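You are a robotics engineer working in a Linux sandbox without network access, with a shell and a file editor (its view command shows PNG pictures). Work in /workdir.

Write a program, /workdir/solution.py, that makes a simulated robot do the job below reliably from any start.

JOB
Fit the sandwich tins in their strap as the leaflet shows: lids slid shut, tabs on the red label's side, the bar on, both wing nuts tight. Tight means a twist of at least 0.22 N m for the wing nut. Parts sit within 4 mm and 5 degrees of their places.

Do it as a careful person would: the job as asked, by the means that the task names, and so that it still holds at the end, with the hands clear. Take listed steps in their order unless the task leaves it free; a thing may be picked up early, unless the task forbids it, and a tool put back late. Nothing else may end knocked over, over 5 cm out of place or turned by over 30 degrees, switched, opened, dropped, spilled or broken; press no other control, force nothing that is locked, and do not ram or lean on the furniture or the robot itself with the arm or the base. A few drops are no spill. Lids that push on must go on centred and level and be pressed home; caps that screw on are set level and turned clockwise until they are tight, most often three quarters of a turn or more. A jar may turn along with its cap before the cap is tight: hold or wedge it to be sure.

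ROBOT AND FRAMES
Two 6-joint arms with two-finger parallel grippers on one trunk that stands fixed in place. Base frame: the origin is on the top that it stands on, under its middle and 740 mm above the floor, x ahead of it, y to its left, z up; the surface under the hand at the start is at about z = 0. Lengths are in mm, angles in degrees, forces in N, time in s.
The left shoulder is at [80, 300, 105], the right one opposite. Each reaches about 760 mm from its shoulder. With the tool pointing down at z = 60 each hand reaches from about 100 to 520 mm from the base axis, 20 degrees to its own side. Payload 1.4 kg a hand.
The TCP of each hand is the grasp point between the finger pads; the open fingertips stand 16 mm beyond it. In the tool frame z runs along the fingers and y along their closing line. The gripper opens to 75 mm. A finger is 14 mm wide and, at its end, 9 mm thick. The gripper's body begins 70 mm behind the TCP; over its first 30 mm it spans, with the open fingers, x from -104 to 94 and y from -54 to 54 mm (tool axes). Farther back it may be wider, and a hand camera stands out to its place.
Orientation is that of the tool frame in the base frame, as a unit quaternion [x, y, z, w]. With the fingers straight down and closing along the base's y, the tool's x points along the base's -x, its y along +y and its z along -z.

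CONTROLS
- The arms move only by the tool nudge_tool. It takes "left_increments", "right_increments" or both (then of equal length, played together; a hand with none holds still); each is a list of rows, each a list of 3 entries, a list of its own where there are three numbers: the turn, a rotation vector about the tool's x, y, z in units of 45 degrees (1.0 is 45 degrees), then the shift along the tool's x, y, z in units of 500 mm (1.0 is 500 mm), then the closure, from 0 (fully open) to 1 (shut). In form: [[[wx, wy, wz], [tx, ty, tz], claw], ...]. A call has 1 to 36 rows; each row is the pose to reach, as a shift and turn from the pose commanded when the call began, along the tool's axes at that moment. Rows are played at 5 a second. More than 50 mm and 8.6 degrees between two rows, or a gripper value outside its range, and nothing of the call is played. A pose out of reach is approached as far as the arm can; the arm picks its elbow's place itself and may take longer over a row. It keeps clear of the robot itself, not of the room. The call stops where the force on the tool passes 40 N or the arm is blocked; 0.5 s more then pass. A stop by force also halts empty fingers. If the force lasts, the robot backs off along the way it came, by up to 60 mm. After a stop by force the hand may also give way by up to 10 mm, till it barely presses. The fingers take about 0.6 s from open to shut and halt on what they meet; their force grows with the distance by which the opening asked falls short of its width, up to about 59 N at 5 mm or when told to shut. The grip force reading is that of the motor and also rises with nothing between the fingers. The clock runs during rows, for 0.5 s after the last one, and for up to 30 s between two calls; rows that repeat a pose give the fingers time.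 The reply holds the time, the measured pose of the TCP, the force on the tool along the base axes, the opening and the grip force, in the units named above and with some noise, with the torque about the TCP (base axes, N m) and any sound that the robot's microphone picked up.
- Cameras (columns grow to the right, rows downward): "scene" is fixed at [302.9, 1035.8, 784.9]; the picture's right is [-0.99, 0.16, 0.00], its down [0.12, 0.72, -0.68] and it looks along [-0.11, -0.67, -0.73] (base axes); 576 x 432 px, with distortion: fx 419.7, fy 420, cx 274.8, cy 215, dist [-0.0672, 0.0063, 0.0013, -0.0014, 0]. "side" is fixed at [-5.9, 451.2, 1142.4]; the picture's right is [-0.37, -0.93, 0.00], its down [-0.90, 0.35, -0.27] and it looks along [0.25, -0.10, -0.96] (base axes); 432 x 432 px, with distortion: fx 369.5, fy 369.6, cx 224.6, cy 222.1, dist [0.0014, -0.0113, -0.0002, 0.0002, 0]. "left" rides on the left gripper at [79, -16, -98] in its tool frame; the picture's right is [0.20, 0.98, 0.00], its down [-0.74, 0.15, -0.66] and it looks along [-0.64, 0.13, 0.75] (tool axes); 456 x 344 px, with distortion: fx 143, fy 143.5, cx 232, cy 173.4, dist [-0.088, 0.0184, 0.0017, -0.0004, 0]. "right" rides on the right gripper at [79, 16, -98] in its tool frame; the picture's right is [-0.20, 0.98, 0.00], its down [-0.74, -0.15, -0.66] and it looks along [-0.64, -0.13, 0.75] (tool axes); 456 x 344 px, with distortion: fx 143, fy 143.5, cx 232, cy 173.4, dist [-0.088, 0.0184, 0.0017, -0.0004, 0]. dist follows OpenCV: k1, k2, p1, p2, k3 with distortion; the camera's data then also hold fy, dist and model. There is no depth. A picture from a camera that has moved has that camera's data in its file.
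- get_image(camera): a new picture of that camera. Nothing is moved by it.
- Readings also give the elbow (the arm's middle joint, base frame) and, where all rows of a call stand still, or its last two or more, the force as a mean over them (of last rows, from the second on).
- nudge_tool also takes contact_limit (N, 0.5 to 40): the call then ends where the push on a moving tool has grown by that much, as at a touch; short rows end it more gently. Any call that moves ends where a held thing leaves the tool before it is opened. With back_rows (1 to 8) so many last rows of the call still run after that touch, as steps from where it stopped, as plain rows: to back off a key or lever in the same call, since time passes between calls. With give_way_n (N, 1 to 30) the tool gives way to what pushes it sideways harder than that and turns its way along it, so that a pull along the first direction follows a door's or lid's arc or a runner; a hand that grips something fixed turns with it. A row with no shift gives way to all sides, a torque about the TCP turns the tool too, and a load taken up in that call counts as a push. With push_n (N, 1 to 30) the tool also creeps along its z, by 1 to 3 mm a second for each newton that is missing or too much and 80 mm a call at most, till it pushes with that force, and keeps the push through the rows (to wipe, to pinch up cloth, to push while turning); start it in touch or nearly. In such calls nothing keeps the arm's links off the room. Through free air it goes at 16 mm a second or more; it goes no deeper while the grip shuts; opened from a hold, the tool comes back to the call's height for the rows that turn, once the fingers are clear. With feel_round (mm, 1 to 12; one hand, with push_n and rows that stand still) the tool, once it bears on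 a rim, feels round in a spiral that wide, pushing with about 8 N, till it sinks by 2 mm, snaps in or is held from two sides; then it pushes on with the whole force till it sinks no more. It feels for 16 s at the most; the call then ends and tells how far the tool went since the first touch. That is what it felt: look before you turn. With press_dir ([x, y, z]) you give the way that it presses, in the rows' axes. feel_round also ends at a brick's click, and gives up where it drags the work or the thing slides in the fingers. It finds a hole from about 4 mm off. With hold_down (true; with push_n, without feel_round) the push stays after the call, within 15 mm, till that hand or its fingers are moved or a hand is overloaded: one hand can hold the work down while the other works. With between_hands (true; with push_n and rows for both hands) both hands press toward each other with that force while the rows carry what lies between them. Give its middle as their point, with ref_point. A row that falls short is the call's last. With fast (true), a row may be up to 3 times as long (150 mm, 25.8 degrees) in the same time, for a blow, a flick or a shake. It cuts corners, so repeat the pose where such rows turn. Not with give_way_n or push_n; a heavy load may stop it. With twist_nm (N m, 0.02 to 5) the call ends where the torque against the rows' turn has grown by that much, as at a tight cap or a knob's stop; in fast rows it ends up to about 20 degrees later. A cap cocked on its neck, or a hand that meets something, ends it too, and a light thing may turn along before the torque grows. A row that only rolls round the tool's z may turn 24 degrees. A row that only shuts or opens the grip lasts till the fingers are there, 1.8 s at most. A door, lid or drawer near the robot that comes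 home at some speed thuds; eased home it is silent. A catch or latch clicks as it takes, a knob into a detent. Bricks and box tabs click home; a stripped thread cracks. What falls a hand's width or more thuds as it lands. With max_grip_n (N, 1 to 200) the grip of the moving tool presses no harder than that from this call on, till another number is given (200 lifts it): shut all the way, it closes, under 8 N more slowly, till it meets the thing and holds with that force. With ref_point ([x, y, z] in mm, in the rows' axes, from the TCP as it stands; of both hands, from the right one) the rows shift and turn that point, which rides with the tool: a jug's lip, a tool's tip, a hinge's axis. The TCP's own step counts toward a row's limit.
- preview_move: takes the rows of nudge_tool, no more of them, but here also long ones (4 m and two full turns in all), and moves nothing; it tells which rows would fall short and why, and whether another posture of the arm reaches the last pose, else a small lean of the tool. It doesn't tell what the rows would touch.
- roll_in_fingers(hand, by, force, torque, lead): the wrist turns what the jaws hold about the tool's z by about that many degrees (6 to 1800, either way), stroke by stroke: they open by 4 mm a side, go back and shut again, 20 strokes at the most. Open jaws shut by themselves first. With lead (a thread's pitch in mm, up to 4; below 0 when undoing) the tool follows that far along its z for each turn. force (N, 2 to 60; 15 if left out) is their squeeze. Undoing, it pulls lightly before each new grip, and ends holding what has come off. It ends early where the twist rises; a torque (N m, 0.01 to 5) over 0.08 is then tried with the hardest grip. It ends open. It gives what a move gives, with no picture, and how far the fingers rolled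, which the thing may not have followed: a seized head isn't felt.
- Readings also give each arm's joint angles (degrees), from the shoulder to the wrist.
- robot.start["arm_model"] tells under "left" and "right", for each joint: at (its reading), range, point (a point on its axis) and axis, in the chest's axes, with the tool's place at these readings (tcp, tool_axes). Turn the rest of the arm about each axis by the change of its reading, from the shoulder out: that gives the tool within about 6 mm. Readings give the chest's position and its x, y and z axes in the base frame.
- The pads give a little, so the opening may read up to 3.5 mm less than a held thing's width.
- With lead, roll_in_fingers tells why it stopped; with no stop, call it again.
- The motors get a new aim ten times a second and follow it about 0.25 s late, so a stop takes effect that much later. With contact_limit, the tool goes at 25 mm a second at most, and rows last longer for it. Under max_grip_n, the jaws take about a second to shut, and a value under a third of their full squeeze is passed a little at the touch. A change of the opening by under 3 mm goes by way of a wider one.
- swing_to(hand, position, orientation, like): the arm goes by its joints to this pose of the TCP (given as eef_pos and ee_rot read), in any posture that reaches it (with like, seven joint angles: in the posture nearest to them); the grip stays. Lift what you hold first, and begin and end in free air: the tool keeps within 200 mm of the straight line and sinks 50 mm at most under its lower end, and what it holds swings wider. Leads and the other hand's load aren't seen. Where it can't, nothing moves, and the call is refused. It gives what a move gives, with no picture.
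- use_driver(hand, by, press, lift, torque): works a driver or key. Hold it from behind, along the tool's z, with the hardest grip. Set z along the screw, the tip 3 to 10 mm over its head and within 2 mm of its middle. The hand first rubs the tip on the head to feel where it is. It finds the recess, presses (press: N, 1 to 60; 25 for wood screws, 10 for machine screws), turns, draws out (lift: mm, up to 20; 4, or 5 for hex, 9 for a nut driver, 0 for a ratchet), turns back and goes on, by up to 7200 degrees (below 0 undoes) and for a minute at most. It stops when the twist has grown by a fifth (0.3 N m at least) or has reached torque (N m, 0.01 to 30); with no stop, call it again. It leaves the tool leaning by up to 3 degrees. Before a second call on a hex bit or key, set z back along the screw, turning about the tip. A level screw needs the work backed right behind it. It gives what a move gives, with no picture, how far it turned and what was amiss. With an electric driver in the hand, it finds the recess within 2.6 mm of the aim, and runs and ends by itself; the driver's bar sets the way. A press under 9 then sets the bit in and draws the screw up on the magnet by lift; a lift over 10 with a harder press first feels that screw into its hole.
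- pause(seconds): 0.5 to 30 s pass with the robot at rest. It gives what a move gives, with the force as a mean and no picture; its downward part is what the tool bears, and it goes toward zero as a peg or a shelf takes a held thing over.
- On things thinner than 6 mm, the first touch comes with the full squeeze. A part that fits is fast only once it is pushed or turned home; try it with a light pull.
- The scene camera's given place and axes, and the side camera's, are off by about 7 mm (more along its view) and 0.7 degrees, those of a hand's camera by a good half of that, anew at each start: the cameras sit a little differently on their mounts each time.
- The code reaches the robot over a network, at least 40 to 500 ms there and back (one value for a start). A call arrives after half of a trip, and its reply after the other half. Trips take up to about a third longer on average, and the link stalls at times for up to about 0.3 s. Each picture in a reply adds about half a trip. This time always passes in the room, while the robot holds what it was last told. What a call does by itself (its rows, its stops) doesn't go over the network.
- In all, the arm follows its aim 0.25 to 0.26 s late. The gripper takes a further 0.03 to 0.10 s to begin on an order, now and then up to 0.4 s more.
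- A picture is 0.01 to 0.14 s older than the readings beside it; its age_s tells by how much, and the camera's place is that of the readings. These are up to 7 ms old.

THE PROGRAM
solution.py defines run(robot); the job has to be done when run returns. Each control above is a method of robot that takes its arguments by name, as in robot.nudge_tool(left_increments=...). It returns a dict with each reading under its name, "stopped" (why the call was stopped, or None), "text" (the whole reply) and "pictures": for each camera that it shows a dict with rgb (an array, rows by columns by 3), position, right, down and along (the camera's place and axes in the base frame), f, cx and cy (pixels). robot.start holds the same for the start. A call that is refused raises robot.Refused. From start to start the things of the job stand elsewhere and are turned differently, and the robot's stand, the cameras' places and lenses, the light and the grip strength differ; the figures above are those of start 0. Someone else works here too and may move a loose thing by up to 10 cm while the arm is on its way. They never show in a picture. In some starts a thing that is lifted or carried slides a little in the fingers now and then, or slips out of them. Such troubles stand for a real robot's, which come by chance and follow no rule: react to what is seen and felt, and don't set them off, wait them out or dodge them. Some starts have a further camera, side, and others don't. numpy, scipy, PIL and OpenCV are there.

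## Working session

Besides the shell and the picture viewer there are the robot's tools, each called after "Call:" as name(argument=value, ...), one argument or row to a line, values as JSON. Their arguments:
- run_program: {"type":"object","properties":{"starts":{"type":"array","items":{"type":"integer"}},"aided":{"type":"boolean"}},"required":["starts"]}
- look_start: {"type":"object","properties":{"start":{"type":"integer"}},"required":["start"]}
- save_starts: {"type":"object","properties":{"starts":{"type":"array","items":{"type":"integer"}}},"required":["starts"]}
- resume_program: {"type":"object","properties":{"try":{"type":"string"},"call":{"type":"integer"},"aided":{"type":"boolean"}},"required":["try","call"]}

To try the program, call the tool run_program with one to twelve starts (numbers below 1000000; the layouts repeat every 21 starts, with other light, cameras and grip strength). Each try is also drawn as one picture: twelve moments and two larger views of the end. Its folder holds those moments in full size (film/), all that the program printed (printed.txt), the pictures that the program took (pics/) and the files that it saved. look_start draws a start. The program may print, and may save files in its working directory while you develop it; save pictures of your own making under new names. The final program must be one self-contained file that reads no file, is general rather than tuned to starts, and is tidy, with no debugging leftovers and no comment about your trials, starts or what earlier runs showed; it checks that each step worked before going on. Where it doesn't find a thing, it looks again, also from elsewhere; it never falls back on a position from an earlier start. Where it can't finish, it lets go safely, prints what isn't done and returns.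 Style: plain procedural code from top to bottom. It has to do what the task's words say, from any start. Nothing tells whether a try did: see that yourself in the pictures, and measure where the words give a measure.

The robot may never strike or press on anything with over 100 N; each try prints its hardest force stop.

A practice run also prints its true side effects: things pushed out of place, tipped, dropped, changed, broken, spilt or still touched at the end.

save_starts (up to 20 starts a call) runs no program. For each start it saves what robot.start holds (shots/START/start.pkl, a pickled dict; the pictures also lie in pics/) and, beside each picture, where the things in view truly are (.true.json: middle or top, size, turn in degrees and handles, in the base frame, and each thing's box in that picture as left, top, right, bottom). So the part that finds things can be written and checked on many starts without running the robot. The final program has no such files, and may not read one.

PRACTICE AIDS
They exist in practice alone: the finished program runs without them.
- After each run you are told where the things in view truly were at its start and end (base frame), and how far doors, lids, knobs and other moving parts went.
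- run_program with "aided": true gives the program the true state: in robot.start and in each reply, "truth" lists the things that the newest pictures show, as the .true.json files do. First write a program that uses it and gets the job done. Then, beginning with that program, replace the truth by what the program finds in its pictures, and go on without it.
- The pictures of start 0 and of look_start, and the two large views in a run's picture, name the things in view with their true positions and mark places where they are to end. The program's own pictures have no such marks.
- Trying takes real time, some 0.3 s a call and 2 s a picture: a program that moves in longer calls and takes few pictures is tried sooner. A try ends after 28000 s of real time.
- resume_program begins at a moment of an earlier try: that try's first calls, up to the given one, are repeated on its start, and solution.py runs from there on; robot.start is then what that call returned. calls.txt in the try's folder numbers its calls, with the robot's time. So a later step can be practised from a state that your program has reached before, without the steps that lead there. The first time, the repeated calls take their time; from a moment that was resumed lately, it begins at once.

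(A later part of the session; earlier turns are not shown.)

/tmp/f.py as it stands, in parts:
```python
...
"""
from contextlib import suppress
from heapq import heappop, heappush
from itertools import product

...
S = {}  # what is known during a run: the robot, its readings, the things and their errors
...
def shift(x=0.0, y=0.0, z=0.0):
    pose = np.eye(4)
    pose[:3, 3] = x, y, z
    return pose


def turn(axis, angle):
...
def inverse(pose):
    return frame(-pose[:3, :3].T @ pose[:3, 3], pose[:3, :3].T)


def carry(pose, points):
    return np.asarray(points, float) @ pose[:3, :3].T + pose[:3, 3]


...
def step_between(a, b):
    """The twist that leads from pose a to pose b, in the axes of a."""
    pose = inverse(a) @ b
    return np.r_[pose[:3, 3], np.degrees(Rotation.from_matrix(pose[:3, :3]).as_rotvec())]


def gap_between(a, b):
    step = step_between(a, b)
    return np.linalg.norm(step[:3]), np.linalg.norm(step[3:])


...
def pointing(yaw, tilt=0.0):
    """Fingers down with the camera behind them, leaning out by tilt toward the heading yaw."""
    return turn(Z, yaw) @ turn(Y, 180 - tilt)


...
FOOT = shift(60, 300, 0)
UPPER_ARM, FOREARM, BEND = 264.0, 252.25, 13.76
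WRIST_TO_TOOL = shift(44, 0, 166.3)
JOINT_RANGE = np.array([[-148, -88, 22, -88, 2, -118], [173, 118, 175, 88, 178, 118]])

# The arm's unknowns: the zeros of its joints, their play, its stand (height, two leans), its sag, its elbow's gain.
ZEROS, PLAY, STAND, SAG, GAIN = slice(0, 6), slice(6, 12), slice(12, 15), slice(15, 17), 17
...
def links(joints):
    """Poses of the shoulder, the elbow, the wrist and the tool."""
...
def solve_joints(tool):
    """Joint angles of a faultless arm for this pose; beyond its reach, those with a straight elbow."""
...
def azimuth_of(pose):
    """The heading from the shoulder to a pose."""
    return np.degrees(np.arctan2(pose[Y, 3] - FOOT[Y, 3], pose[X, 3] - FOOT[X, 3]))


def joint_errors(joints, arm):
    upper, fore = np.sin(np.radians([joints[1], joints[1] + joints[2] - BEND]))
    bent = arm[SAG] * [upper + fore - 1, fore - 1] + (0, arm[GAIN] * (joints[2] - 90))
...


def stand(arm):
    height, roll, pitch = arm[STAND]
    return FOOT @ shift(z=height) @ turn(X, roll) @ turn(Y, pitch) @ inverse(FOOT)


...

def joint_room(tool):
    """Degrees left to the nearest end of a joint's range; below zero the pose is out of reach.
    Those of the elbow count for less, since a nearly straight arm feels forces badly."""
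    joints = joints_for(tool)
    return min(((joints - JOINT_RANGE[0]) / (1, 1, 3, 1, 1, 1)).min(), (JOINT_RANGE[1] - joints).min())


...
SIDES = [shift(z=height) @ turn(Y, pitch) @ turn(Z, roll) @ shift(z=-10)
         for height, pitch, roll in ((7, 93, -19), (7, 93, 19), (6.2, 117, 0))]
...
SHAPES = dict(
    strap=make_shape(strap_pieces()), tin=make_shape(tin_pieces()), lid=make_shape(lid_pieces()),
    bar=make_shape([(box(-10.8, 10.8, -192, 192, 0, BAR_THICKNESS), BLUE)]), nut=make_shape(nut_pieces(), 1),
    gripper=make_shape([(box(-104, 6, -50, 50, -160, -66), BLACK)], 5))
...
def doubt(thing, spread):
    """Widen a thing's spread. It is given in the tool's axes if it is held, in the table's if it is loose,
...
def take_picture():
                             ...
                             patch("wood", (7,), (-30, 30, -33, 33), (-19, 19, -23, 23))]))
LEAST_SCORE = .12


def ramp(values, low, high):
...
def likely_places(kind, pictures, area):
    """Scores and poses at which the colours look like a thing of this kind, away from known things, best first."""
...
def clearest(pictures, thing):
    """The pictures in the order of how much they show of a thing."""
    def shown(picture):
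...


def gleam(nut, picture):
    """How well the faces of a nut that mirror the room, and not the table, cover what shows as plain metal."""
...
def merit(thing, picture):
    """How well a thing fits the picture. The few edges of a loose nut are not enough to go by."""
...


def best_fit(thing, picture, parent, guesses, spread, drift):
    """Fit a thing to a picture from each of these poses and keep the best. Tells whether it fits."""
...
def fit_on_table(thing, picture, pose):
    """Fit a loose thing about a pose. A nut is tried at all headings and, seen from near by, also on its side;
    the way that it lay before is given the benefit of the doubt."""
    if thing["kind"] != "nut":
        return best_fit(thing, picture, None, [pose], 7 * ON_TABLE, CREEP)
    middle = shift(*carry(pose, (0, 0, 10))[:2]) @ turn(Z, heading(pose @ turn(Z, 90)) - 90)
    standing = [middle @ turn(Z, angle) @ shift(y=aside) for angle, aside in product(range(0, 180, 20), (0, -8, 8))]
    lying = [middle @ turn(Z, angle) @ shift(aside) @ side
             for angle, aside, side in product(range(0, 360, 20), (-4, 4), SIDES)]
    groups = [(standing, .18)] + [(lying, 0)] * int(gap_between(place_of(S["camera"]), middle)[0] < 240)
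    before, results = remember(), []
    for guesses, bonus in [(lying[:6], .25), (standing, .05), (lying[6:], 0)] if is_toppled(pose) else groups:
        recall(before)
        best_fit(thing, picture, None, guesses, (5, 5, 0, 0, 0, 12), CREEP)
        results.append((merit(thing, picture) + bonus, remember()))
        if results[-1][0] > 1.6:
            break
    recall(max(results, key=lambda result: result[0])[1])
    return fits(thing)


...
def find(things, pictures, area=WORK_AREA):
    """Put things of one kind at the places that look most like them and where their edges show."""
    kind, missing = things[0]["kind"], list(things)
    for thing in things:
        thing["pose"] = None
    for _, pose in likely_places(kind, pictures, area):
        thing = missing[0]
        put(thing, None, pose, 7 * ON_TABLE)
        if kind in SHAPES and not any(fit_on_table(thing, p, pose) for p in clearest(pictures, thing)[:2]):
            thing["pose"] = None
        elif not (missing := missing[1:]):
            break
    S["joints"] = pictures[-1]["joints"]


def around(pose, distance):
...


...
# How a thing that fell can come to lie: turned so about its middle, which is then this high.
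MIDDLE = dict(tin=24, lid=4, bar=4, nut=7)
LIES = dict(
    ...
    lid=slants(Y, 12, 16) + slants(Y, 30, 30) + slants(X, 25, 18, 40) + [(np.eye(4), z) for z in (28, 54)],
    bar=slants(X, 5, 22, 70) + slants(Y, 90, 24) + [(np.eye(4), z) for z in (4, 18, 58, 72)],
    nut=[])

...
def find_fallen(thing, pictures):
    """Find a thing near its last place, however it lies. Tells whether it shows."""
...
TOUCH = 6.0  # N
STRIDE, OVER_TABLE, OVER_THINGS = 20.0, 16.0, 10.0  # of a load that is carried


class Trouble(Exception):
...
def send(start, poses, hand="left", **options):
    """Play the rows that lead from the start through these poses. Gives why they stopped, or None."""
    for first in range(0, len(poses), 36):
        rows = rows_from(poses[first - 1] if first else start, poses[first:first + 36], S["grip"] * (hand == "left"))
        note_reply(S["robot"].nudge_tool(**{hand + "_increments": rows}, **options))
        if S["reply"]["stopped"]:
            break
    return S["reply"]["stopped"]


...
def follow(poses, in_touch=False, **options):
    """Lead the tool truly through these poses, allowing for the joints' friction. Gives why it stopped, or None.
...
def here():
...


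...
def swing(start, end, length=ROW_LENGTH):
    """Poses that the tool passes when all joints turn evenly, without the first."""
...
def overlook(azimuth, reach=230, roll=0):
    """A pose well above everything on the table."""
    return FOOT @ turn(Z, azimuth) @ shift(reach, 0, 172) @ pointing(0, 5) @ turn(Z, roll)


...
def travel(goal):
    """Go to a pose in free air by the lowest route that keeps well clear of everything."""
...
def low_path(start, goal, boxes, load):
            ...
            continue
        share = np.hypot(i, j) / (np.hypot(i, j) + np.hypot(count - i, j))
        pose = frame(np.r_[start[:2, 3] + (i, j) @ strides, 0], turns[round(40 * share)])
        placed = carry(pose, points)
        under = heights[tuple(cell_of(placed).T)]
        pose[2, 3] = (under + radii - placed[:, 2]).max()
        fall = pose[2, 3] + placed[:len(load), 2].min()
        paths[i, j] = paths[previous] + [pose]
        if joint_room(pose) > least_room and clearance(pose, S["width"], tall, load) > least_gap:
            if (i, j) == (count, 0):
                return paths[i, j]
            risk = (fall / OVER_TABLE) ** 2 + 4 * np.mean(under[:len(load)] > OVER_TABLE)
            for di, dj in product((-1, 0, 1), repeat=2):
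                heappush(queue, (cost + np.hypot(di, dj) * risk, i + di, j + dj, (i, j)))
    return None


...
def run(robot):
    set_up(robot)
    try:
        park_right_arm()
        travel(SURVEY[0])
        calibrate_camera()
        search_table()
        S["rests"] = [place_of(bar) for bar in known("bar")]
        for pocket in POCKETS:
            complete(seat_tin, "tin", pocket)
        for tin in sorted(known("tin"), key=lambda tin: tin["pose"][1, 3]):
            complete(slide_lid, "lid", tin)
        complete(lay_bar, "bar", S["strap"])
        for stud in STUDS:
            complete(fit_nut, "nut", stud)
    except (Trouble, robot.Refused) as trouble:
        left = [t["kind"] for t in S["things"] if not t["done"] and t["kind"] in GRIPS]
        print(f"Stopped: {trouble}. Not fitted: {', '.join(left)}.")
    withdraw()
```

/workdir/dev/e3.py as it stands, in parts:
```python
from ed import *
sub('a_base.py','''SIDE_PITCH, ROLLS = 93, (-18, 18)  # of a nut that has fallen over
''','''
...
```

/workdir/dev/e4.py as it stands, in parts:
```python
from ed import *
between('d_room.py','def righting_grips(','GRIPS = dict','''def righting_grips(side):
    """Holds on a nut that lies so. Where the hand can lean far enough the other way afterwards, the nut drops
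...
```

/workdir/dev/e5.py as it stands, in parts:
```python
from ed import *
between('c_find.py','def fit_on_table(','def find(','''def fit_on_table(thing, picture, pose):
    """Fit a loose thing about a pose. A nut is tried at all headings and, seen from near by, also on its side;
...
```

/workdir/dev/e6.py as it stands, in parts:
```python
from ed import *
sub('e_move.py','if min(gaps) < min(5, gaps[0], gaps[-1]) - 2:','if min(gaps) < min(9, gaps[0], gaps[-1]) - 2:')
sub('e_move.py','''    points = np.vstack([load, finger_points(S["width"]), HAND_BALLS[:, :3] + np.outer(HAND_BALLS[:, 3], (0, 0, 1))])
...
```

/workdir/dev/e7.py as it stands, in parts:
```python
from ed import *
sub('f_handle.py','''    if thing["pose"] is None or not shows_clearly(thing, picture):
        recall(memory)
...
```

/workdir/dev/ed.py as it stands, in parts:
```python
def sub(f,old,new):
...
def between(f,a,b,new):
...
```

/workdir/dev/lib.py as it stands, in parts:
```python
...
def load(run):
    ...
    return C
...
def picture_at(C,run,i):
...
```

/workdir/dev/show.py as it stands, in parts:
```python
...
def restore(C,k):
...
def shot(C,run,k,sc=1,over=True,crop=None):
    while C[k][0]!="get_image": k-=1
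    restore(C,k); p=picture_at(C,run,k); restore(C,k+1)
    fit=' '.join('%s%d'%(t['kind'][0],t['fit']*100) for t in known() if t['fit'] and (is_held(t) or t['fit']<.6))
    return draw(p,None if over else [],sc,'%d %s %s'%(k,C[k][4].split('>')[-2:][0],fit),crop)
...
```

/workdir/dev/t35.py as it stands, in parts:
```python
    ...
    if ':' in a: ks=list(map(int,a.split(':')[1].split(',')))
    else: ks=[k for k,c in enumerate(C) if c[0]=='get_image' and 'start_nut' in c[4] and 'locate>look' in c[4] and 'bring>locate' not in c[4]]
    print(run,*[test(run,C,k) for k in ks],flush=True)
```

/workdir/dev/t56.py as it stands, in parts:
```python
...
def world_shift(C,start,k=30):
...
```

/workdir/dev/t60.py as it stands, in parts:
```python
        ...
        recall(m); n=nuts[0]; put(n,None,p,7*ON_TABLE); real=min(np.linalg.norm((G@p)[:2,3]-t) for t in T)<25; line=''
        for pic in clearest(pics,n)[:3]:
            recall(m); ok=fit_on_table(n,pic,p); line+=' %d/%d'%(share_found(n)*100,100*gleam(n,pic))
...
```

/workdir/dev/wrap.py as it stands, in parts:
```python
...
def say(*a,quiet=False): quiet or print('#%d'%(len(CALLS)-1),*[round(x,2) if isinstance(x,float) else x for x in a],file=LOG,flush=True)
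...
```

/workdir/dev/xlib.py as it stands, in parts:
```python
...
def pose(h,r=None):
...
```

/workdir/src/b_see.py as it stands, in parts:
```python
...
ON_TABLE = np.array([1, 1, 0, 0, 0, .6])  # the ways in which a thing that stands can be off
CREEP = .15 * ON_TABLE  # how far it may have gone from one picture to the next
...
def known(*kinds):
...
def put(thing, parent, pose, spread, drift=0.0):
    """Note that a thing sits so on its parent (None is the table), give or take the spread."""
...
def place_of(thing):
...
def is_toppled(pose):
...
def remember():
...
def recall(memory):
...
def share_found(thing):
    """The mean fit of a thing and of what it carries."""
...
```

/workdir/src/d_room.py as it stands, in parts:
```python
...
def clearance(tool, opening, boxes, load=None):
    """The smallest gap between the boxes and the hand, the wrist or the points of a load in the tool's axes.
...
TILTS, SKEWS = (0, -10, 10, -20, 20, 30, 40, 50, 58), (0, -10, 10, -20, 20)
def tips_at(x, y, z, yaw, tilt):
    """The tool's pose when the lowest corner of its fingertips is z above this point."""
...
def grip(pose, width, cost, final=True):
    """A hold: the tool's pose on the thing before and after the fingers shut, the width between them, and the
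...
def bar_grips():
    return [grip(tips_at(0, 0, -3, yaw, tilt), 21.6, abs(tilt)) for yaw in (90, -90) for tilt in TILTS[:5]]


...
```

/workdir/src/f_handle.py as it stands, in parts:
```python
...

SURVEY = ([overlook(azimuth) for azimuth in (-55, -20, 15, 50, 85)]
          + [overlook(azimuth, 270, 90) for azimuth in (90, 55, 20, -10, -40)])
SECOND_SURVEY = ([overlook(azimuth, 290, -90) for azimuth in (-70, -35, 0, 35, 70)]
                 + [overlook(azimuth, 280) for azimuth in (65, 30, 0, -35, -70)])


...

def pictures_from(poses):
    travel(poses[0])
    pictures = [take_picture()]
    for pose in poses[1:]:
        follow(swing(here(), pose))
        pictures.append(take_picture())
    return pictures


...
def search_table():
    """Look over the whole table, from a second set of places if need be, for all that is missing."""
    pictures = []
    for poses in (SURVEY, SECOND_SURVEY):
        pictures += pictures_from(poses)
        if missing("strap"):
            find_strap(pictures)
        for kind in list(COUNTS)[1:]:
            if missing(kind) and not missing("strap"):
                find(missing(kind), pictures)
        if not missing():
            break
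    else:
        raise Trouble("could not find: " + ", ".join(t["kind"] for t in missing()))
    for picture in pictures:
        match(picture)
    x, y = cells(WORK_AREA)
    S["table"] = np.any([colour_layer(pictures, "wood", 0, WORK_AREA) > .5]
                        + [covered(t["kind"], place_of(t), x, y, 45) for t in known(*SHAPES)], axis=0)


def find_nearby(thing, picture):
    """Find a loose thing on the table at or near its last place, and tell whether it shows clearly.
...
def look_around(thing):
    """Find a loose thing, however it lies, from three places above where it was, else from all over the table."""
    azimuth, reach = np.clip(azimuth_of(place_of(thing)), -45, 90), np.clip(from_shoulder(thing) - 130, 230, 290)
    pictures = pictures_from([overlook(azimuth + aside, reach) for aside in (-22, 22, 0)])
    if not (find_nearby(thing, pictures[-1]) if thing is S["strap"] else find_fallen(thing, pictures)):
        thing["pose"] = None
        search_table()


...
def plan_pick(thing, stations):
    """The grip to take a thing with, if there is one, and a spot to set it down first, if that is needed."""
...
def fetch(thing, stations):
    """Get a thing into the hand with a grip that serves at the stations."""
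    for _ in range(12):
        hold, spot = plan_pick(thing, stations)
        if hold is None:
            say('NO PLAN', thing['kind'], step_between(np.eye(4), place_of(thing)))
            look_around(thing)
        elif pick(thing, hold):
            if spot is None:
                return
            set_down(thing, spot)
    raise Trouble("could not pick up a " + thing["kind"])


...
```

```bash
cd /workdir/dev; ls ../runs | awk -F_ '{a[$1]=a[$1]" "substr($2,6)} END{for(k in a) print k":"a[k]}' | sort | tail -22; cat > t61.py <<'E'
from show import *
for d in sys.argv[1:]:
    run=os.path.basename(d); out=[]
    try:
        C=load(run)
        for k,c in enumerate(C[:-1]):
            if c[0]=='get_image' and c[4].endswith('locate>look') and 'fit_nut' in c[4] or c[0]=='get_image' and 'set_down>locate' in c[4]:
                restore(C,k); p=picture_at(C,run,k); restore(C,k+1); S['joints']=p['joints']
                for n in known('nut'):
                    if n['parent'] is None and n['fit'] and gap_between(here(),place_of(n))[0]<110: out.append('%s%d/%d'%('T' if is_toppled(place_of(n)) else '',n['fit']*100,gleam(n,p)*100))
        if out: print(run[:3],run[9:],*out,flush=True)
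    except Exception as e: print(run,'ERR',repr(e)[:50])
E
OMP_NUM_THREADS=1 python t61.py ../runs/03[3-9]* > /tmp/o1.txt & OMP_NUM_THREADS=1 python t61.py ../runs/04* > /tmp/o2.txt; wait; cat /tmp/o1.txt /tmp/o2.txt | cut -c1-200
```

```text
026: 133
027: 127
028: 130
029: 127
030: 127
031: 127
032: 127
033: 130
034: 130
035: 0 2 5 8
036: 5
037: 10 2 5 8
038: 142 143 144 145 146 147 148 149 150 151 152 153
039: 145
040: 145
041: 145
042: 18 8
043: 9
044: 9
045: 9
046: 149 152 2 23 44 47 65
047: 154 155 156 157 158 159 160 161 162 163 164 165
035 0 T73/88 T66/59 67/27 75/87 63/67 74/84 71/85 11/20 T66/76 T53/77 T68/80 T77/84 T78/76 56/51 81/86 74/80
035 5 T67/81 T72/79 T70/82
035 8 55/39 T66/52 T66/86 T63/76 T66/78 T71/72 T71/81 T72/80 T53/43
036_start5 ERR FileNotFoundError(2, 'No such file or directory')
037 10 T70/64 T71/90 T61/70 T63/77 T64/68 65/42 67/35 63/36 78/88 65/83 T67/89 64/75 70/89
037 2 78/74 T72/83 T75/88 T73/89 T67/73 T48/91 T67/73 T49/92 63/44 T48/91 79/89 80/88 75/88 T75/84 T75/85 T71/89 75/53 72/90
037 5 55/88 58/56 T74/82 T70/78 66/54 35/35 62/77 40/47 T53/78 T65/83 T65/81 T71/73 T55/64 T70/77 T59/51 T67/85 T45/42 T74/73 T51/38 T62/86
037 8 T73/69 72/51 T37/24 80/90 T50/5 T73/78 73/50 74/87
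038 142 83/93 74/90 77/90
038 143 78/94 67/87
038 144 74/71 74/73 73/70 75/70 80/69 76/61 69/83 71/87
038 146 79/87 81/93 71/89 74/91
038 147 73/92 67/87 78/87 80/86 81/90
038 148 50/62 54/76 50/81 78/82 77/76 78/89
038 149 71/81 73/84 84/17 82/56 83/89
038 150 62/85 72/81
038 151 61/81 80/81 78/88 82/87
038 152 84/92 62/52 78/82 79/87
047 154 77/67 81/67 56/65 58/84 49/80 72/84 68/85 78/91
047 155 79/91 75/78
047 156 67/79 81/86 77/86
047 157 56/64 72/87 75/86 62/88
047 158 57/90 79/74 75/83 65/86
047 160 82/92
047 161 74/87 79/89 66/82 75/91 74/91 81/90
047 162 82/92 70/86
047 163 80/93 69/88
047 164 79/92 67/83
047 165 75/70 76/68 67/68 78/84 73/81 72/86
```

```bash
cd /workdir/dev; sed -i 's/\[:5\]:/[:6]:/; s/clearest(pics,n)\[:3\]/clearest(pics,n)[:2]/; s/FALSE%s .%p\[:2,3\].round()/F'"'"'/' t60.py; grep -n "out+=" t60.py; (OMP_NUM_THREADS=1 timeout 560 python t60.py $(cd ../runs; ls -d 038_*) > /tmp/o1.txt 2>&1 &  OMP_NUM_THREADS=1 timeout 560 python t60.py $(cd ../runs; ls -d 047_*) > /tmp/o2.txt 2>&1; wait); cat /tmp/o1.txt /tmp/o2.txt | sed 's/start//'
```

```text
13:        out+='| %s%.2f%s'%('' if real else 'F',s,line)
142 | 0.91 78/81 76/73| 0.80 72/88 75/87| F0.52 20/21 13/0| F0.47 47/26 33/10| F0.47 54/41 31/24| F0.46 42/11 0/0
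143 | 0.86 68/69 39/25| 0.85 76/76 57/73| F0.52 21/20 17/0| F0.48 41/21 51/12| F0.47 37/44 33/14| F0.47 48/15 58/19
144 | 0.80 74/92 75/78| 0.75 80/80 58/11| F0.53 47/27 34/7| F0.49 46/52 28/18| F0.48 50/22 37/20| F0.45 55/15 36/14
145 | 0.80 21/15 77/74| 0.77 68/84 79/88| F0.50 16/19 11/0| F0.50 49/29 50/6| F0.48 52/18 59/19| F0.48 48/15 42/11
146 | 0.89 77/55 68/68| 0.82 77/86 78/91| F0.74 35/0 0/0| F0.59 71/53 72/21| F0.59 53/12 57/0| F0.49 49/15 50/16
147 | 0.86 67/82 79/83| 0.79 75/89 76/81| F0.57 37/23 63/14| F0.52 37/23 29/19| F0.49 48/18 61/19| F0.48 39/22 42/27
148 | 0.88 25/17 77/75| 0.87 71/80 73/82| F0.54 39/20 47/13| F0.49 52/29 30/23| F0.49 50/15 60/20| F0.48 48/25 0/4
149 | 0.89 79/69 80/25| F0.77 79/64 70/84| F0.48 48/31 44/23| F0.47 56/18 56/19| F0.47 52/15 48/17| F0.46 38/19 0/0
150 | 0.89 42/26 68/57| 0.80 75/93 72/75| F0.51 63/26 50/19| F0.49 46/23 0/18| F0.47 13/16 0/0| F0.46 31/15 32/6
151 | 0.84 81/72 70/75| 0.81 73/80 75/87| F0.58 22/21 0/0| F0.51 29/14 0/0| F0.50 58/23 73/18| F0.47 39/25 35/19
152 | 0.87 75/75 75/84| 0.65 67/47 79/52| F0.64 25/39 0/0| F0.51 45/18 30/18| F0.49 40/18 51/12| F0.48 36/20 0/0
153 | 0.87 70/70 82/73| 0.80 71/82 61/69| F0.74 36/14 0/0| F0.57 71/30 64/19| F0.55 47/20 47/17| F0.54 19/11 0/46
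154 | 0.92 66/68 76/70| 0.85 76/79 74/87| F0.50 42/18 47/13| F0.49 52/18 55/19| F0.49 51/9 36/21| F0.48 58/28 32/9
155 | 0.89 71/82 73/76| 0.81 71/90 76/89| F0.52 39/22 46/12| F0.48 38/19 0/22| F0.47 43/21 40/19| F0.47 47/16 61/19
156 | 0.91 82/82 41/22| 0.82 71/82 82/82| F0.63 42/13 16/0| F0.62 53/24 48/27| F0.48 46/29 0/0| F0.46 64/21 33/23
157 | 0.88 74/76 30/16| 0.80 79/85 71/84| F0.49 21/18 21/0| F0.47 44/15 45/11| F0.45 47/17 40/20| F0.45 26/21 0/0
158 | 0.89 69/86 68/73| 0.69 77/80 65/87| F0.54 35/20 0/16| F0.54 44/26 46/17| F0.53 45/15 29/14| F0.52 27/29 44/35
159 | 0.78 82/81 77/74| 0.65 66/76 82/75| F0.62 52/23 46/22| F0.61 40/25 48/18| F0.59 32/37 49/24| F0.57 25/34 37/28
160 | 0.86 76/91 77/80| F0.70 35/56 17/17| 0.65 64/77 79/72| F0.62 19/35 32/17| F0.62 47/20 50/16| F0.58 49/11 46/19
161 | 0.89 65/73 76/87| 0.83 72/76 78/71| F0.54 21/22 0/0| F0.54 42/34 54/8| F0.53 29/26 0/0| F0.50 58/7 30/20
162 | 0.78 83/90 78/68| 0.73 80/91 81/93| F0.71 48/55 16/23| F0.69 17/38 20/20| F0.65 34/22 25/13| F0.61 50/19 32/23
163 | 0.89 70/76 77/71| 0.83 75/85 74/84| F0.54 52/28 69/22| F0.50 47/45 28/21| F0.46 29/22 0/0| F0.46 16/16 10/0
164 | 0.90 78/72 32/19| 0.86 70/85 64/67| F0.53 17/21 17/0| F0.50 42/32 32/17| F0.46 71/18 38/20| F0.45 27/21 0/0
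165 | 0.84 73/80 80/85| 0.71 79/81 75/57| F0.58 23/44 41/0| F0.50 58/45 28/23| F0.48 16/19 20/0| F0.48 29/45 33/34
```

```bash
cd /workdir/dev; grep -c "FALLEN nut" ../runs/03[3-9]*/log.txt ../runs/04[0-6]*/log.txt | grep -v ":0"; cat > t62.py <<'E'
from t56 import *
import lib
def both(n,pic,pose):
    middle=shift(*pose[:2,3]); m=remember(); out=[]
    standing = [middle @ turn(Z, angle) @ shift(y=aside) for angle, aside in product(range(0, 180, 20), (0, -8, 8))]
    lying = [middle @ turn(Z, angle) @ shift(aside) @ side for angle, aside, side in product(range(0, 360, 30), (-4, 4), SIDES)]
    for g in (standing,lying):
        recall(m); best_fit(n,pic,None,g,(5,5,0,0,0,12),CREEP); out.append('%d/%d'%(share_found(n)*100,100*gleam(n,pic)))
    recall(m); return '~'.join(out)
for a in sys.argv[1:]:
    run,k=a.split(':'); C=load(run); k=int(k); ks=[k-4,k-2,k]
    restore(C,k); pics=[picture_at(C,run,i) for i in ks]; n=[t for t in known('nut') if t['parent'] is None]; n=min(n,key=lambda t:abs(azimuth_of(place_of(t))-azimuth_of(here()))); was=n['pose']; n['pose']=None; m=remember()
    print(a,was[:2,3].round())
    for s,p in likely_places('nut',pics,around(was,220))[:4]:
        recall(m); put(n,None,p,7*ON_TABLE); t0=time.time()
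        print('  %.2f'%s,p[:2,3].round(),*[both(n,pic,p) for pic in clearest(pics,n)],'%.0fs'%(time.time()-t0),flush=True)
E
grep "FALLEN nut" ../runs/03[3-9]*/log.txt | cut -c9-130
```

```text
../runs/035_start0/log.txt:3
../runs/035_start2/log.txt:4
../runs/035_start5/log.txt:6
../runs/035_start8/log.txt:2
../runs/037_start2/log.txt:1
../runs/037_start5/log.txt:4
../runs/038_start149/log.txt:1
../runs/038_start152/log.txt:1
035_start0/log.txt:#67 FALLEN nut [np.float64(0.7), np.float64(0.62), np.float64(0.67), np.float64(0.63)] [186.5  89.5   0
035_start0/log.txt:#128 FALLEN nut [np.float64(0.75), np.float64(0.61), np.float64(0.66), np.float64(0.46)] [-96.9 758.8  
035_start0/log.txt:#137 FALLEN nut [np.float64(0.68), np.float64(0.42), np.float64(0.54), np.float64(0.47)] [  60.   596.4
035_start2/log.txt:#54 FALLEN nut [np.float64(0.68), np.float64(0.51), np.float64(0.42), np.float64(0.27)] [ 42.5 662.9   
035_start2/log.txt:#60 FALLEN nut [np.float64(0.28), np.float64(0.25), np.float64(0.15), np.float64(0.06)] [129.8 388.2   
035_start2/log.txt:#101 FALLEN nut [np.float64(0.55), np.float64(0.6), np.float64(0.4), np.float64(0.34)] [ 46.8 664.2   0
035_start2/log.txt:#113 FALLEN nut [np.float64(0.69), np.float64(0.75), np.float64(0.36), np.float64(0.39)] [ 50.4 658.8  
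035_start5/log.txt:#49 FALLEN nut [np.float64(0.66), np.float64(0.48), np.float64(0.36), np.float64(0.41)] [211.6 110.9   
035_start5/log.txt:#76 FALLEN nut [np.float64(0.69), np.float64(0.66), np.float64(0.64), np.float64(0.52)] [100.3  59.7   
035_start5/log.txt:#82 FALLEN nut [np.float64(0.67), np.float64(0.59), np.float64(0.67), np.float64(0.27)] [104.7  66.6   
035_start5/log.txt:#91 FALLEN nut [np.float64(0.69), np.float64(0.69), np.float64(0.61), np.float64(0.28)] [105.5  68.1   
035_start5/log.txt:#100 FALLEN nut [np.float64(0.71), np.float64(0.74), np.float64(0.62), np.float64(0.24)] [105.4  66.2  
035_start5/log.txt:#109 FALLEN nut [np.float64(0.82), np.float64(0.81), np.float64(0.74), np.float64(0.27)] [99.  57.8  0.
035_start8/log.txt:#141 FALLEN nut [np.float64(0.65), np.float64(0.61), np.float64(0.57), np.float64(0.65)] [-39.1 -89.4  
035_start8/log.txt:#147 FALLEN nut [np.float64(0.67), np.float64(0.51), np.float64(0.42), np.float64(0.35)] [136.2  79.   
037_start2/log.txt:#91 FALLEN nut [np.float64(0.06), np.float64(0.7), np.float64(0.62), np.float64(0.06)] [ 183.5  450.4  
037_start5/log.txt:#79 FALLEN nut [np.float64(0.78), np.float64(0.76), np.float64(0.71), np.float64(0.37)] [104.2 546.3   
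037_start5/log.txt:#196 FALLEN nut [np.float64(0.74), np.float64(0.63), np.float64(0.32), np.float64(0.47)] [ 63.4 646.8  
037_start5/log.txt:#208 FALLEN nut [np.float64(0.67), np.float64(0.66), np.float64(0.41), np.float64(0.42)] [ 65.6 641.6  
037_start5/log.txt:#220 FALLEN nut [np.float64(0.74), np.float64(0.64), np.float64(0.68), np.float64(0.43)] [ 64.3 652.1  
038_start149/log.txt:#455 FALLEN nut [np.float64(0.45), np.float64(0.32), np.float64(0.32), np.float64(0.1)] [139.2 350.7 
038_start152/log.txt:#481 FALLEN nut [np.float64(0.81), np.float64(0.82), np.float64(0.32), np.float64(0.34)] [121.7 401.8
```

```bash
cd /workdir/dev; (OMP_NUM_THREADS=1 timeout 570 python t62.py 047_start160:583 035_start0:67 035_start0:128 035_start2:54 035_start8:141 037_start2:91 038_start149:455 > /tmp/o1.txt 2>&1 &  OMP_NUM_THREADS=1 timeout 570 python t62.py 035_start5:49 035_start5:76 037_start5:79 037_start5:196 035_start8:147 038_start152:481 > /tmp/o2.txt 2>&1; wait); cat /tmp/o1.txt /tmp/o2.txt
```

```text
047_start160:583 [517. 234.]
  0.99 [420. 353.] 68/43~80/85 71/43~81/82 72/43~76/85 23s
  0.80 [612. 365.] 0/42~0/76 0/0~0/0 0/0~0/0 9s
  0.51 [702. 161.] 63/17~59/48 0/0~0/0 0/0~0/0 15s
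  0.43 [633. 107.] 61/17~67/36 50/7~0/31 0/0~0/0 17s
035_start0:67 [176.  74.]
  1.00 [187.  88.] 67/39~81/79 73/44~83/83 55/80~84/85 19s
  0.49 [ 31. -65.] 60/15~59/41 0/0~0/0 0/0~0/0 8s
  0.41 [  4. -86.] 51/14~50/36 0/0~0/0 0/0~0/0 9s
  0.39 [ -26. -116.] 42/18~48/50 0/0~0/0 0/0~0/0 10s
035_start0:128 [ 60. 604.]
  0.99 [ 62. 594.] 67/43~80/89 74/47~83/85 77/43~83/87 20s
  0.58 [-97. 699.] 55/24~53/43 57/23~51/46 81/20~67/61 18s
  0.50 [-91. 753.] 77/23~65/61 61/23~46/45 52/0~44/33 22s
  0.46 [-88. 510.] 25/22~26/39 34/22~42/29 0/0~0/0 14s
035_start2:54 [ 63. 718.]
  1.00 [ 44. 660.] 64/41~83/82 77/41~82/79 70/43~84/81 20s
  0.54 [-112.  738.] 48/24~49/30 56/21~56/39 48/22~49/53 19s
  0.52 [-112.  801.] 40/24~52/44 47/21~53/48 40/23~31/54 18s
  0.51 [-112.  663.] 30/27~21/48 30/30~27/49 53/31~47/44 18s
035_start8:141 [145.  86.]
  1.00 [132.  76.] 63/53~79/88 66/54~80/89 68/50~80/89 19s
  0.47 [ 39. -62.] 65/14~72/40 65/15~74/41 62/12~72/41 21s
  0.42 [-42. -89.] 64/15~56/40 58/15~59/40 60/15~52/42 18s
  0.30 [168. -50.] 50/27~62/48 46/31~60/47 58/27~62/48 18s
037_start2:91 [187. 446.]
  1.00 [183. 451.] 63/47~75/80 65/44~81/81 63/51~80/84 20s
  0.62 [375. 334.] 50/26~67/34 36/3~62/32 0/0~0/0 15s
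  0.61 [375. 292.] 73/27~76/50 50/29~68/44 0/0~0/0 15s
  0.61 [375. 454.] 60/25~59/42 27/4~39/34 0/26~34/34 21s
038_start149:455 [135. 345.]
  0.20 [125. 365.] 28/0~0/0 0/0~0/0 21/0~34/0 11s
  0.18 [176. 248.] 16/0~16/0 0/0~0/0 0/0~0/0 7s
  0.18 [-34. 449.] 27/0~27/0 0/0~0/0 0/0~0/0 7s
  0.18 [146. 323.] 40/0~29/0 0/0~0/0 0/0~0/0 7s
035_start5:49 [237. 102.]
  1.00 [212. 113.] 67/45~75/81 61/45~81/83 71/48~77/86 22s
  0.51 [377. 278.] 43/24~54/44 39/27~34/23 45/25~45/23 22s
  0.50 [386. 119.] 40/19~28/25 0/0~0/1 0/43~0/66 23s
  0.46 [ 29. -61.] 55/18~46/42 60/16~62/39 0/0~0/0 15s
035_start5:76 [105.  52.]
  0.93 [98. 63.] 70/48~85/81 72/49~85/82 72/52~84/81 19s
  0.90 [212. 126.] 60/37~73/70 56/38~74/81 58/38~68/72 21s
  0.50 [ 41. -90.] 49/36~63/58 56/0~60/13 65/0~58/20 24s
  0.47 [ 62. -33.] 59/18~65/42 65/19~59/38 67/19~61/39 21s
037_start5:79 [104. 546.]
  0.82 [106. 551.] 69/74~65/67 69/87~63/73 78/82~70/68 18s
  0.75 [199. 374.] 58/46~76/72 0/0~0/0 0/0~0/0 8s
  0.51 [-101.  704.] 46/24~48/38 48/16~47/30 0/0~0/0 17s
  0.46 [-95. 509.] 26/25~21/49 32/21~26/37 32/21~30/35 20s
037_start5:196 [ 45. 641.]
  0.99 [ 62. 652.] 68/45~75/86 68/46~70/82 73/48~80/83 18s
  0.62 [-100.  709.] 49/24~54/41 40/11~50/34 47/35~49/34 19s
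  0.53 [-103.  760.] 46/22~53/28 48/15~55/16 0/0~0/0 13s
  0.52 [-100.  676.] 27/28~29/52 44/28~62/27 52/26~49/38 21s
035_start8:147 [-39. -89.]
  1.00 [131.  78.] 65/54~79/88 64/53~79/89 65/53~81/88 19s
  0.56 [-109. -123.] 35/35~34/60 36/35~40/61 37/35~39/61 18s
  0.51 [-112. -156.] 31/24~30/51 33/19~26/48 28/25~30/44 19s
  0.47 [ 38. -60.] 70/19~59/43 69/19~71/34 69/19~67/34 19s
038_start152:481 [121. 402.]
  0.65 [120. 404.] 75/82~61/65 76/82~73/72 58/61~63/65 19s
  0.45 [-93. 512.] 27/22~19/51 34/21~36/36 0/0~0/0 19s
  0.44 [-90. 437.] 25/21~37/28 0/0~0/0 0/0~0/0 8s
  0.44 [-90. 476.] 26/22~31/28 44/31~46/25 0/0~0/0 14s
```

```bash
cd /workdir/dev; python - <<'E'
import pickle
s=pickle.load(open('/workdir/shots/12/start.pkl','rb')); print([ (j['range']) for j in s['arm_model']['left']['joints']] if 'joints' in s['arm_model']['left'] else s['arm_model']['left'])
E
cat > t63.py <<'E'
from t56 import *
for d in sys.argv[1:]:
    run=os.path.basename(d); C=load(run); G,_,_=world_shift(C,int(run.split('start')[1])); G=shift(*(carry(G,(400,300,0))-(400,300,0))); R=[];P=[]
    for k in range(31,len(C)-1):
        if C[k][0]=='get_image':
            restore(C,k+1); R.append(S['joints']); P.append(solve_joints(G@here()))
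    R=np.array(R);P=np.array(P); print(run[9:],G[:2,3].round(),'elbow',R[:,2].min().round(),P[R[:,2].argmin(),2].round(),'j4',R[:,3].max().round(),P[:,3].max().round(),'j2',R[:,1].max().round(),P[:,1].max().round(),'j6',np.abs(R[:,5]).max().round(),np.abs(P[:,5]).max().round())
E
OMP_NUM_THREADS=1 python t63.py ../runs/047_* ../runs/038_start146 ../runs/038_start147 ../runs/038_start150; cat t9.py; cat t11.py
```

```text
{'at': [0.17, 25.0, 0.0, 71.44, 83.79, 90.19, 0.53], 'range': [[-148.0, 173.0], [-88.0, 118.0], [0.0, 0.0], [2.0, 175.0], [-88.0, 88.0], [2.0, 178.0], [-118.0, 118.0]], 'point': [[60.0, 300.0, -40.9], [80.0, 299.9, 0.0], [80.0, 299.9, 0.0], [191.6, 299.6, 239.3], [441.8, 298.8, 271.4], [481.0, 298.7, 197.3], [441.3, 299.0, 162.1]], 'axis': [[0.0, 0.0, -1.0], [0.003, 1.0, 0.0], [0.0, 0.0, 0.0], [0.003, 1.0, 0.0], [0.003, 1.0, 0.0], [1.0, -0.003, -0.004], [0.004, -0.0033, 1.0]], 'slides': [False, False, False, False, False, False, False], 'tcp': [396.8, 299.1, 31.3], 'tool_axes': [[-1.0, -0.0062, 0.004], [-0.0062, 1.0, 0.0033], [-0.004, 0.0033, -1.0]]}
154 [10.  0.] elbow 31.0 26.0 j4 84.0 88.0 j2 61.0 64.0 j6 116.0 120.0
155 [ 0. -4.] elbow 20.0 14.0 j4 83.0 82.0 j2 67.0 70.0 j6 89.0 91.0
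156 [23.  4.] elbow 32.0 26.0 j4 80.0 88.0 j2 61.0 67.0 j6 100.0 104.0
157 [ -2. -10.] elbow 23.0 14.0 j4 85.0 87.0 j2 67.0 73.0 j6 111.0 108.0
158 [ 5. 11.] elbow 25.0 14.0 j4 86.0 84.0 j2 71.0 76.0 j6 103.0 104.0
159 [-43.  -9.] elbow 29.0 58.0 j4 88.0 82.0 j2 64.0 51.0 j6 87.0 88.0
160 [3. 4.] elbow 24.0 17.0 j4 84.0 86.0 j2 71.0 74.0 j6 109.0 107.0
161 [-2.  4.] elbow 23.0 32.0 j4 81.0 80.0 j2 69.0 65.0 j6 115.0 115.0
162 [ 1. -1.] elbow 25.0 29.0 j4 85.0 84.0 j2 68.0 66.0 j6 113.0 114.0
163 [ 2. -1.] elbow 31.0 28.0 j4 84.0 85.0 j2 62.0 64.0 j6 112.0 111.0
164 [3. 1.] elbow 33.0 33.0 j4 84.0 84.0 j2 64.0 64.0 j6 99.0 98.0
165 [ 8. -4.] elbow 34.0 26.0 j4 82.0 84.0 j2 60.0 64.0 j6 106.0 105.0
146 [12. -1.] elbow 23.0 14.0 j4 85.0 94.0 j2 67.0 73.0 j6 109.0 110.0
147 [-14.  -3.] elbow 18.0 32.0 j4 85.0 80.0 j2 72.0 66.0 j6 96.0 98.0
150 [6. 4.] elbow 31.0 33.0 j4 84.0 89.0 j2 64.0 63.0 j6 107.0 108.0
from t6 import *
def say(*a,**k): pass
def meets_robot(t): return False
import lib; lib.meets_robot=meets_robot
PERT=float(os.environ.get('PERT',0))
def nearest_loose(kind): return min((t for t in known(kind) if not t['done']),key=lambda t:(not ranked_grips(t,place_of(t),obstacles(without=t)),from_shoulder(t)))
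def stage(s):
    class R: start=dict(left_eef_pos=[397,297,132],left_ee_rot=[0,1,0,0],left_grip_width=75,pictures=dict(left=dict(position=[0,0,0],right=[1,0,0],down=[0,1,0],along=[0,0,1])))
    set_up(R); S['rests']=[]; T=truths(s)
    for t in S['things']:
        if t['kind'] not in [k for k,_ in T]: continue
        i=[k for k,_ in T].index(t['kind']); p=T.pop(i)[1]
        if t['kind']=='bar': p=p@shift(z=14); S['rests']=[p]
        put(t,None,FOOT@turn(Z,PERT)@inverse(FOOT)@p,np.zeros(6))
    x,y=cells(WORK_AREA); l=carry(inverse(place_of(S['strap'])),np.dstack([x,y,0*x])); S['table']=within(l[...,0],l[...,1],(-330,400,-560,560))
rad=from_shoulder
def desc(t,hold,spot):
    if hold is None: return " XXX"
    return ' %s%d:%d%s'%(t['kind'][0],rad(t),hold['cost'],'' if spot is None else '>%d'%np.hypot(*(spot[:2,3]-[60,300])))
if __name__=='__main__':
  for s in map(int,sys.argv[1:]):
    stage(s); line='%2d'%s; t0=time.time(); st=S['strap']
    for pocket in POCKETS:
        t=nearest_loose('tin')
        try: line+=desc(t,*plan_pick(t,lambda h:[on(st,0,pocket,2+z)@h for z in(0,28)]))
        except Trouble: line+=' XXX'
        put(t,st,shift(0,pocket,2),np.zeros(6)); t['done']=True
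    for tin in sorted(known('tin'),key=lambda t:t['pose'][1,3]):
        t=nearest_loose('lid')
        try: line+=desc(t,*plan_pick(t,lambda h:[on(tin,-b,0,LID_SEAT+z)@h for b,z in((93,15),(93,0),(0,0))]))
        except Trouble: line+=' XXX'
        put(t,tin,shift(z=LID_SEAT),np.zeros(6)); t['done']=True
    print(line,'%.1f'%(time.time()-t0),flush=True)
from t9 import *
for s in map(int,sys.argv[1:]):
    stage(s); line='%2d'%s; t0=time.time(); st=S['strap']
    for t,p in zip(known('tin'),POCKETS): put(t,st,shift(0,p,2),np.zeros(6))
    for t,p in zip(known('lid'),known('tin')): put(t,p,shift(z=LID_SEAT),np.zeros(6))
    bar=known('bar')[0]
    if abs(off_by(bar, place_of(st))[5])>90: bar['pose']=bar['pose']@turn(Z,180)
    try: line+=desc(bar,*plan_pick(bar,lambda h:[on(st,0,0,z)@h for z in(87,52)]))
    except Trouble: line+=' XXX'
    put(bar,st,shift(z=POST_TOP),np.zeros(6))
    for stud,t in zip(STUDS,sorted(known("nut"),key=lambda n:off_by(n,place_of(st))[1])):
        try:
            line+=desc(t,*plan_pick(t,lambda h:[over_stud(stud,z,0,h) for z in(87,67)]))
            l,g=plan_strokes(t,stud); line+=' [%d %d]'%(l,g[0]['cost'])
        except Trouble as e: line+=' XXX '+str(e)
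        put(t,st,shift(0,stud,60),np.zeros(6))
    print(line,'%.1f'%(time.time()-t0),flush=True)
```

```bash
cd /workdir; python - <<'E'
import sys; sys.path.insert(0,'dev')
from ed import *
sub('a_base.py','from contextlib import suppress\n','from contextlib import suppress\nfrom functools import lru_cache\n')
sub('a_base.py','''WRIST_TO_TOOL = shift(44, 0, 166.3)
''','''WRIST_TO_TOOL = shift(44, 0, 166.3)
HOME = shift(400, 300, 130) @ pointing(0)  # where the tool starts, and where its place is read most truly
''')
between('a_base.py','def stand(arm):','def joint_room','''@lru_cache
def stand(*arm):
    """How the arm stands. Whatever its errors, they leave the tool's place at home as it is read."""
    arm, home = np.array(arm), solve_joints(HOME)
    height, roll, pitch = arm[STAND]
    lean = FOOT @ turn(X, roll) @ turn(Y, pitch) @ inverse(FOOT)
    miss = HOME - lean @ links(home + joint_errors(home, arm) - arm[PLAY])[3]
    return shift(*miss[:2, 3], height) @ lean


def tool_at(joints, arm=None):
    """Where the tool truly is when the joints read so."""
    arm = S["arm"] if arm is None else arm
    return stand(*arm) @ links(joints + joint_errors(joints, arm))[3]


def joints_for(tool):
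    """What the joints read when the tool truly has this pose."""
    true = solve_joints(inverse(stand(*S["arm"])) @ tool)
    return true - joint_errors(true - S["arm"][ZEROS], S["arm"])


''')
sub('e_move.py','''    """Play the rows that lead from the start through these poses. Gives why they stopped, or None."""''',
 '''    """Play the rows that lead from the start through these poses, up to one that falls short.
    Gives why they were stopped, or None."""''')
sub('e_move.py','''        if S["reply"]["stopped"]:
            break
''','''        if S["reply"]["stopped"] or "short by" in S["reply"]["text"]:
            break
''')
sub('e_move.py','''    return FOOT @ turn(Z, azimuth) @ shift(reach, 0, 172) @ pointing(0, 5) @ turn(Z, roll)
''','''    return tool_at(solve_joints(FOOT @ turn(Z, azimuth) @ shift(reach, 0, 172) @ pointing(0, 5) @ turn(Z, roll)))
''')
sub('e_move.py','''        if joint_room(pose) > least_room and clearance(pose, S["width"], tall, load) > least_gap:
            if (i, j) == (count, 0):
                return paths[i, j]
            risk = (fall / OVER_TABLE) ** 2 + 4 * np.mean(under[:len(load)] > OVER_TABLE)
''','''        if joint_room(pose) > least_room and (gap := clearance(pose, S["width"], tall, load)) > least_gap:
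            if (i, j) == (count, 0):
                return paths[i, j]
            risk = (fall / OVER_TABLE) ** 2 + 4 * np.mean(under[:len(load)] > OVER_TABLE) + max(BERTH - gap, 0) ** 2 / 9
''')
sub('e_move.py','''STRIDE, OVER_TABLE, OVER_THINGS = 20.0, 16.0, 10.0  # of a load that is carried
''','''STRIDE, OVER_TABLE, OVER_THINGS = 20.0, 16.0, 10.0  # of a load that is carried
BERTH = 40.0  # that it likes to give the robot itself and the leaflet
''')
sub('f_handle.py','''SURVEY = ([overlook(azimuth) for azimuth in (-55, -20, 15, 50, 85)]
          + [overlook(azimuth, 270, 90) for azimuth in (90, 55, 20, -10, -40)])
SECOND_SURVEY = ([overlook(azimuth, 290, -90) for azimuth in (-70, -35, 0, 35, 70)]
                 + [overlook(azimuth, 280) for azimuth in (65, 30, 0, -35, -70)])
''','''# The azimuth, reach and roll of the places to look from.
SURVEY = [*product((-55, -20, 15, 50, 85), [230], [0]), *product((90, 55, 20, -10, -40), [270], [90])]
SECOND_SURVEY = [*product((-70, -35, 0, 35, 70), [290], [-90]), *product((65, 30, 0, -35, -70), [280], [0])]
''')
sub('f_handle.py','''def pictures_from(poses):
    travel(poses[0])
    pictures = [take_picture()]
    for pose in poses[1:]:
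        follow(swing(here(), pose))
''','''def pictures_from(places):
    travel(overlook(*places[0]))
    pictures = [take_picture()]
    for place in places[1:]:
        follow(swing(here(), overlook(*place)))
''')
sub('f_handle.py','''    for poses in (SURVEY, SECOND_SURVEY):
        pictures += pictures_from(poses)
''','''    for places in (SURVEY, SECOND_SURVEY):
        pictures += pictures_from(places)
''')
sub('f_handle.py','''    pictures = pictures_from([overlook(azimuth + aside, reach) for aside in (-22, 22, 0)])
    if not (find_nearby(thing, pictures[-1]) if thing is S["strap"] else find_fallen(thing, pictures)):
        thing["pose"] = None
        search_table()
''','''    pictures = pictures_from([(azimuth + aside, reach) for aside in (-22, 22, 0)])
    if thing["kind"] == "nut":
        find([thing], pictures, around(place_of(thing), 220))
    elif not (find_nearby(thing, pictures[-1]) if thing is S["strap"] else find_fallen(thing, pictures)):
        thing["pose"] = None
    if thing["pose"] is None:
        search_table()
''')
sub('f_handle.py','''    for _ in range(12):
        hold, spot = plan_pick(thing, stations)
        if hold is None:
            say('NO PLAN', thing['kind'], step_between(np.eye(4), place_of(thing)))
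''','''    for attempt in range(14):
        hold, spot = plan_pick(thing, stations)
        if hold is None or attempt in (6, 10):
            say('NO PLAN', attempt, hold is None, thing['kind'], step_between(np.eye(4), place_of(thing)))
''')
sub('h_run.py','travel(SURVEY[0])','travel(overlook(*SURVEY[0]))')
sub('c_find.py','''    """Fit a loose thing about a pose. A nut is tried at all headings and, seen from near by, also on its side;
    the way that it lay before is given the benefit of the doubt."""''','''    """Fit a loose thing about a pose. A nut is tried at all headings, upright and on its side;
    the way that it lay before is given the benefit of the doubt."""''')
sub('c_find.py','''    groups = [(standing, .18)] + [(lying, 0)] * int(gap_between(place_of(S["camera"]), middle)[0] < 240)
    before, results = remember(), []
    for guesses, bonus in [(lying[:6], .25), (standing, .05), (lying[6:], 0)] if is_toppled(pose) else groups:
''','''    groups = [(lying[:6], .25), (standing, .05), (lying[6:], 0)] if is_toppled(pose) else [(standing, .18), (lying, 0)]
    before, results = remember(), []
    for guesses, bonus in groups:
''')
sub('c_find.py','''        if kind in SHAPES and not any(fit_on_table(thing, p, pose) for p in clearest(pictures, thing)[:2]):
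''','''        if kind in SHAPES and not any(fit_on_table(thing, p, pose) and (kind != "nut" or merit(thing, p) > NUT_MERIT)
                                      for p in clearest(pictures, thing)[:3]):
''')
sub('c_find.py','LEAST_SCORE = .12\n','LEAST_SCORE = .12\nNUT_MERIT = 1.25  # the least for a nut at a new place\n')
sub('c_find.py','MIDDLE = dict(tin=24, lid=4, bar=4, nut=7)','MIDDLE = dict(tin=24, lid=4, bar=4)')
sub('c_find.py','''for z in (4, 18, 58, 72)],
    nut=[])''','''for z in (4, 18, 58, 72)])''')
sub('d_room.py','''    return [grip(tips_at(0, 0, -3, yaw, tilt), 21.6, abs(tilt)) for yaw in (90, -90) for tilt in TILTS[:5]]
''','''    grips = [grip(tips_at(0, 0, -3, yaw, tilt), 21.6, abs(tilt)) for yaw in (90, -90) for tilt in TILTS[:5]]
    return grips + [dict(hold, opening=28, cost=hold["cost"] + 30) for hold in grips]
''')
E
grep -n "SURVEY\[0\]" dev/y*.py | cut -c1-40; sed -i 's/travel(SURVEY\[0\])/travel(overlook(*SURVEY[0]))/' dev/y*.py; python dev/final.py /tmp/f.py; cat dev/t6.py | head -30; ls dev/t4[0-9].py | xargs grep -l "search_table()"
```

```text
dev/y10.py:3:    begin(robot); park_righ
dev/y11.py:2:    begin(robot); park_righ
dev/y13.py:19:        park_right_arm(); 
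dev/y15.py:2:    begin(robot); park_righ
dev/y16.py:2:    begin(robot); park_righ
dev/y2.py:5:            park_right_arm()
dev/y3.py:6:        park_right_arm(); tr
dev/y6.py:5:        park_right_arm(); tr
dev/y7.py:5:        park_right_arm(); tr
dev/y9.py:29:        park_right_arm(); t
1931 lines; long: []
from lib import *
from lay import layout
NAMES={'tin strap':'strap','sandwich tin':'tin','sliding lid':'lid','locking bar':'bar','wing nut':'nut','tin strap leaflet':'leaflet'}
def truths(s):
    return [(NAMES[t['name']],shift(*t['centre'][:2])@turn(Z,t['yaw']+90)@shift(-96*(t['name']=='tin strap leaflet'))) for t in layout(s%21) if t['name'] in NAMES]
if __name__=='__main__':
  for run in sys.argv[1:]:
    t0=time.time(); C=load(run); set_up(Fake(C,run)); P=[picture_at(C,run,i) for i,c in enumerate(C) if c[0]=='get_image']
    for p in P[:3]: fit_shapes(p,[S['hand']])
    P=P[3:13]; find_strap(P)
    if S['strap']['pose'] is None: print(run,'no strap'); continue
    t1=time.time()
    for kind in list(COUNTS)[1:]: find([t for t in S['things'] if t['kind']==kind],P)
    t2=time.time(); F={id(t):[] for t in S['things']}
    for p in P:
        match(p)
        for t in known():
            if t['fit'] is not None: F[id(t)].append(round(t['fit']*100))
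    print(run,S['arm'][[1,2,3,4,5,12,13,14]],np.array([t1-t0,t2-t1,time.time()-t2]).round(),end=' ')
    T=truths(int(run.split('start')[1])); G=[p for k,p in T if k=='strap'][0]@inverse(S['strap']['pose'])
    for t in S['things']:
        if t['pose'] is None: print('  ',t['kind'],'MISSING'); continue
        e=min((step_between(p,G@t['pose']) for k,p in T if k==t['kind']),key=lambda e:np.hypot(*e[:2]))
        print('%s %d/%d/%d'%(t['kind'][:2],np.hypot(*e[:2]),(e[5]+90)%180-90 if t['kind'] in('tin','bar','nut') else e[5],min(F[id(t)] or [0])),end=' ')
    print()
    mont([draw(p,None,1) for p in P[:9]],3)
    L=[colour_layer(P,c,z,WORK_AREA)[::-1,::-1] for c,z in(('wood',5),('plain',7),('light',0),('red',14),('brass',24),('blue',20))]
    mont([np.uint8(np.dstack([l]*3)*255) for l in L],3,'b')
```

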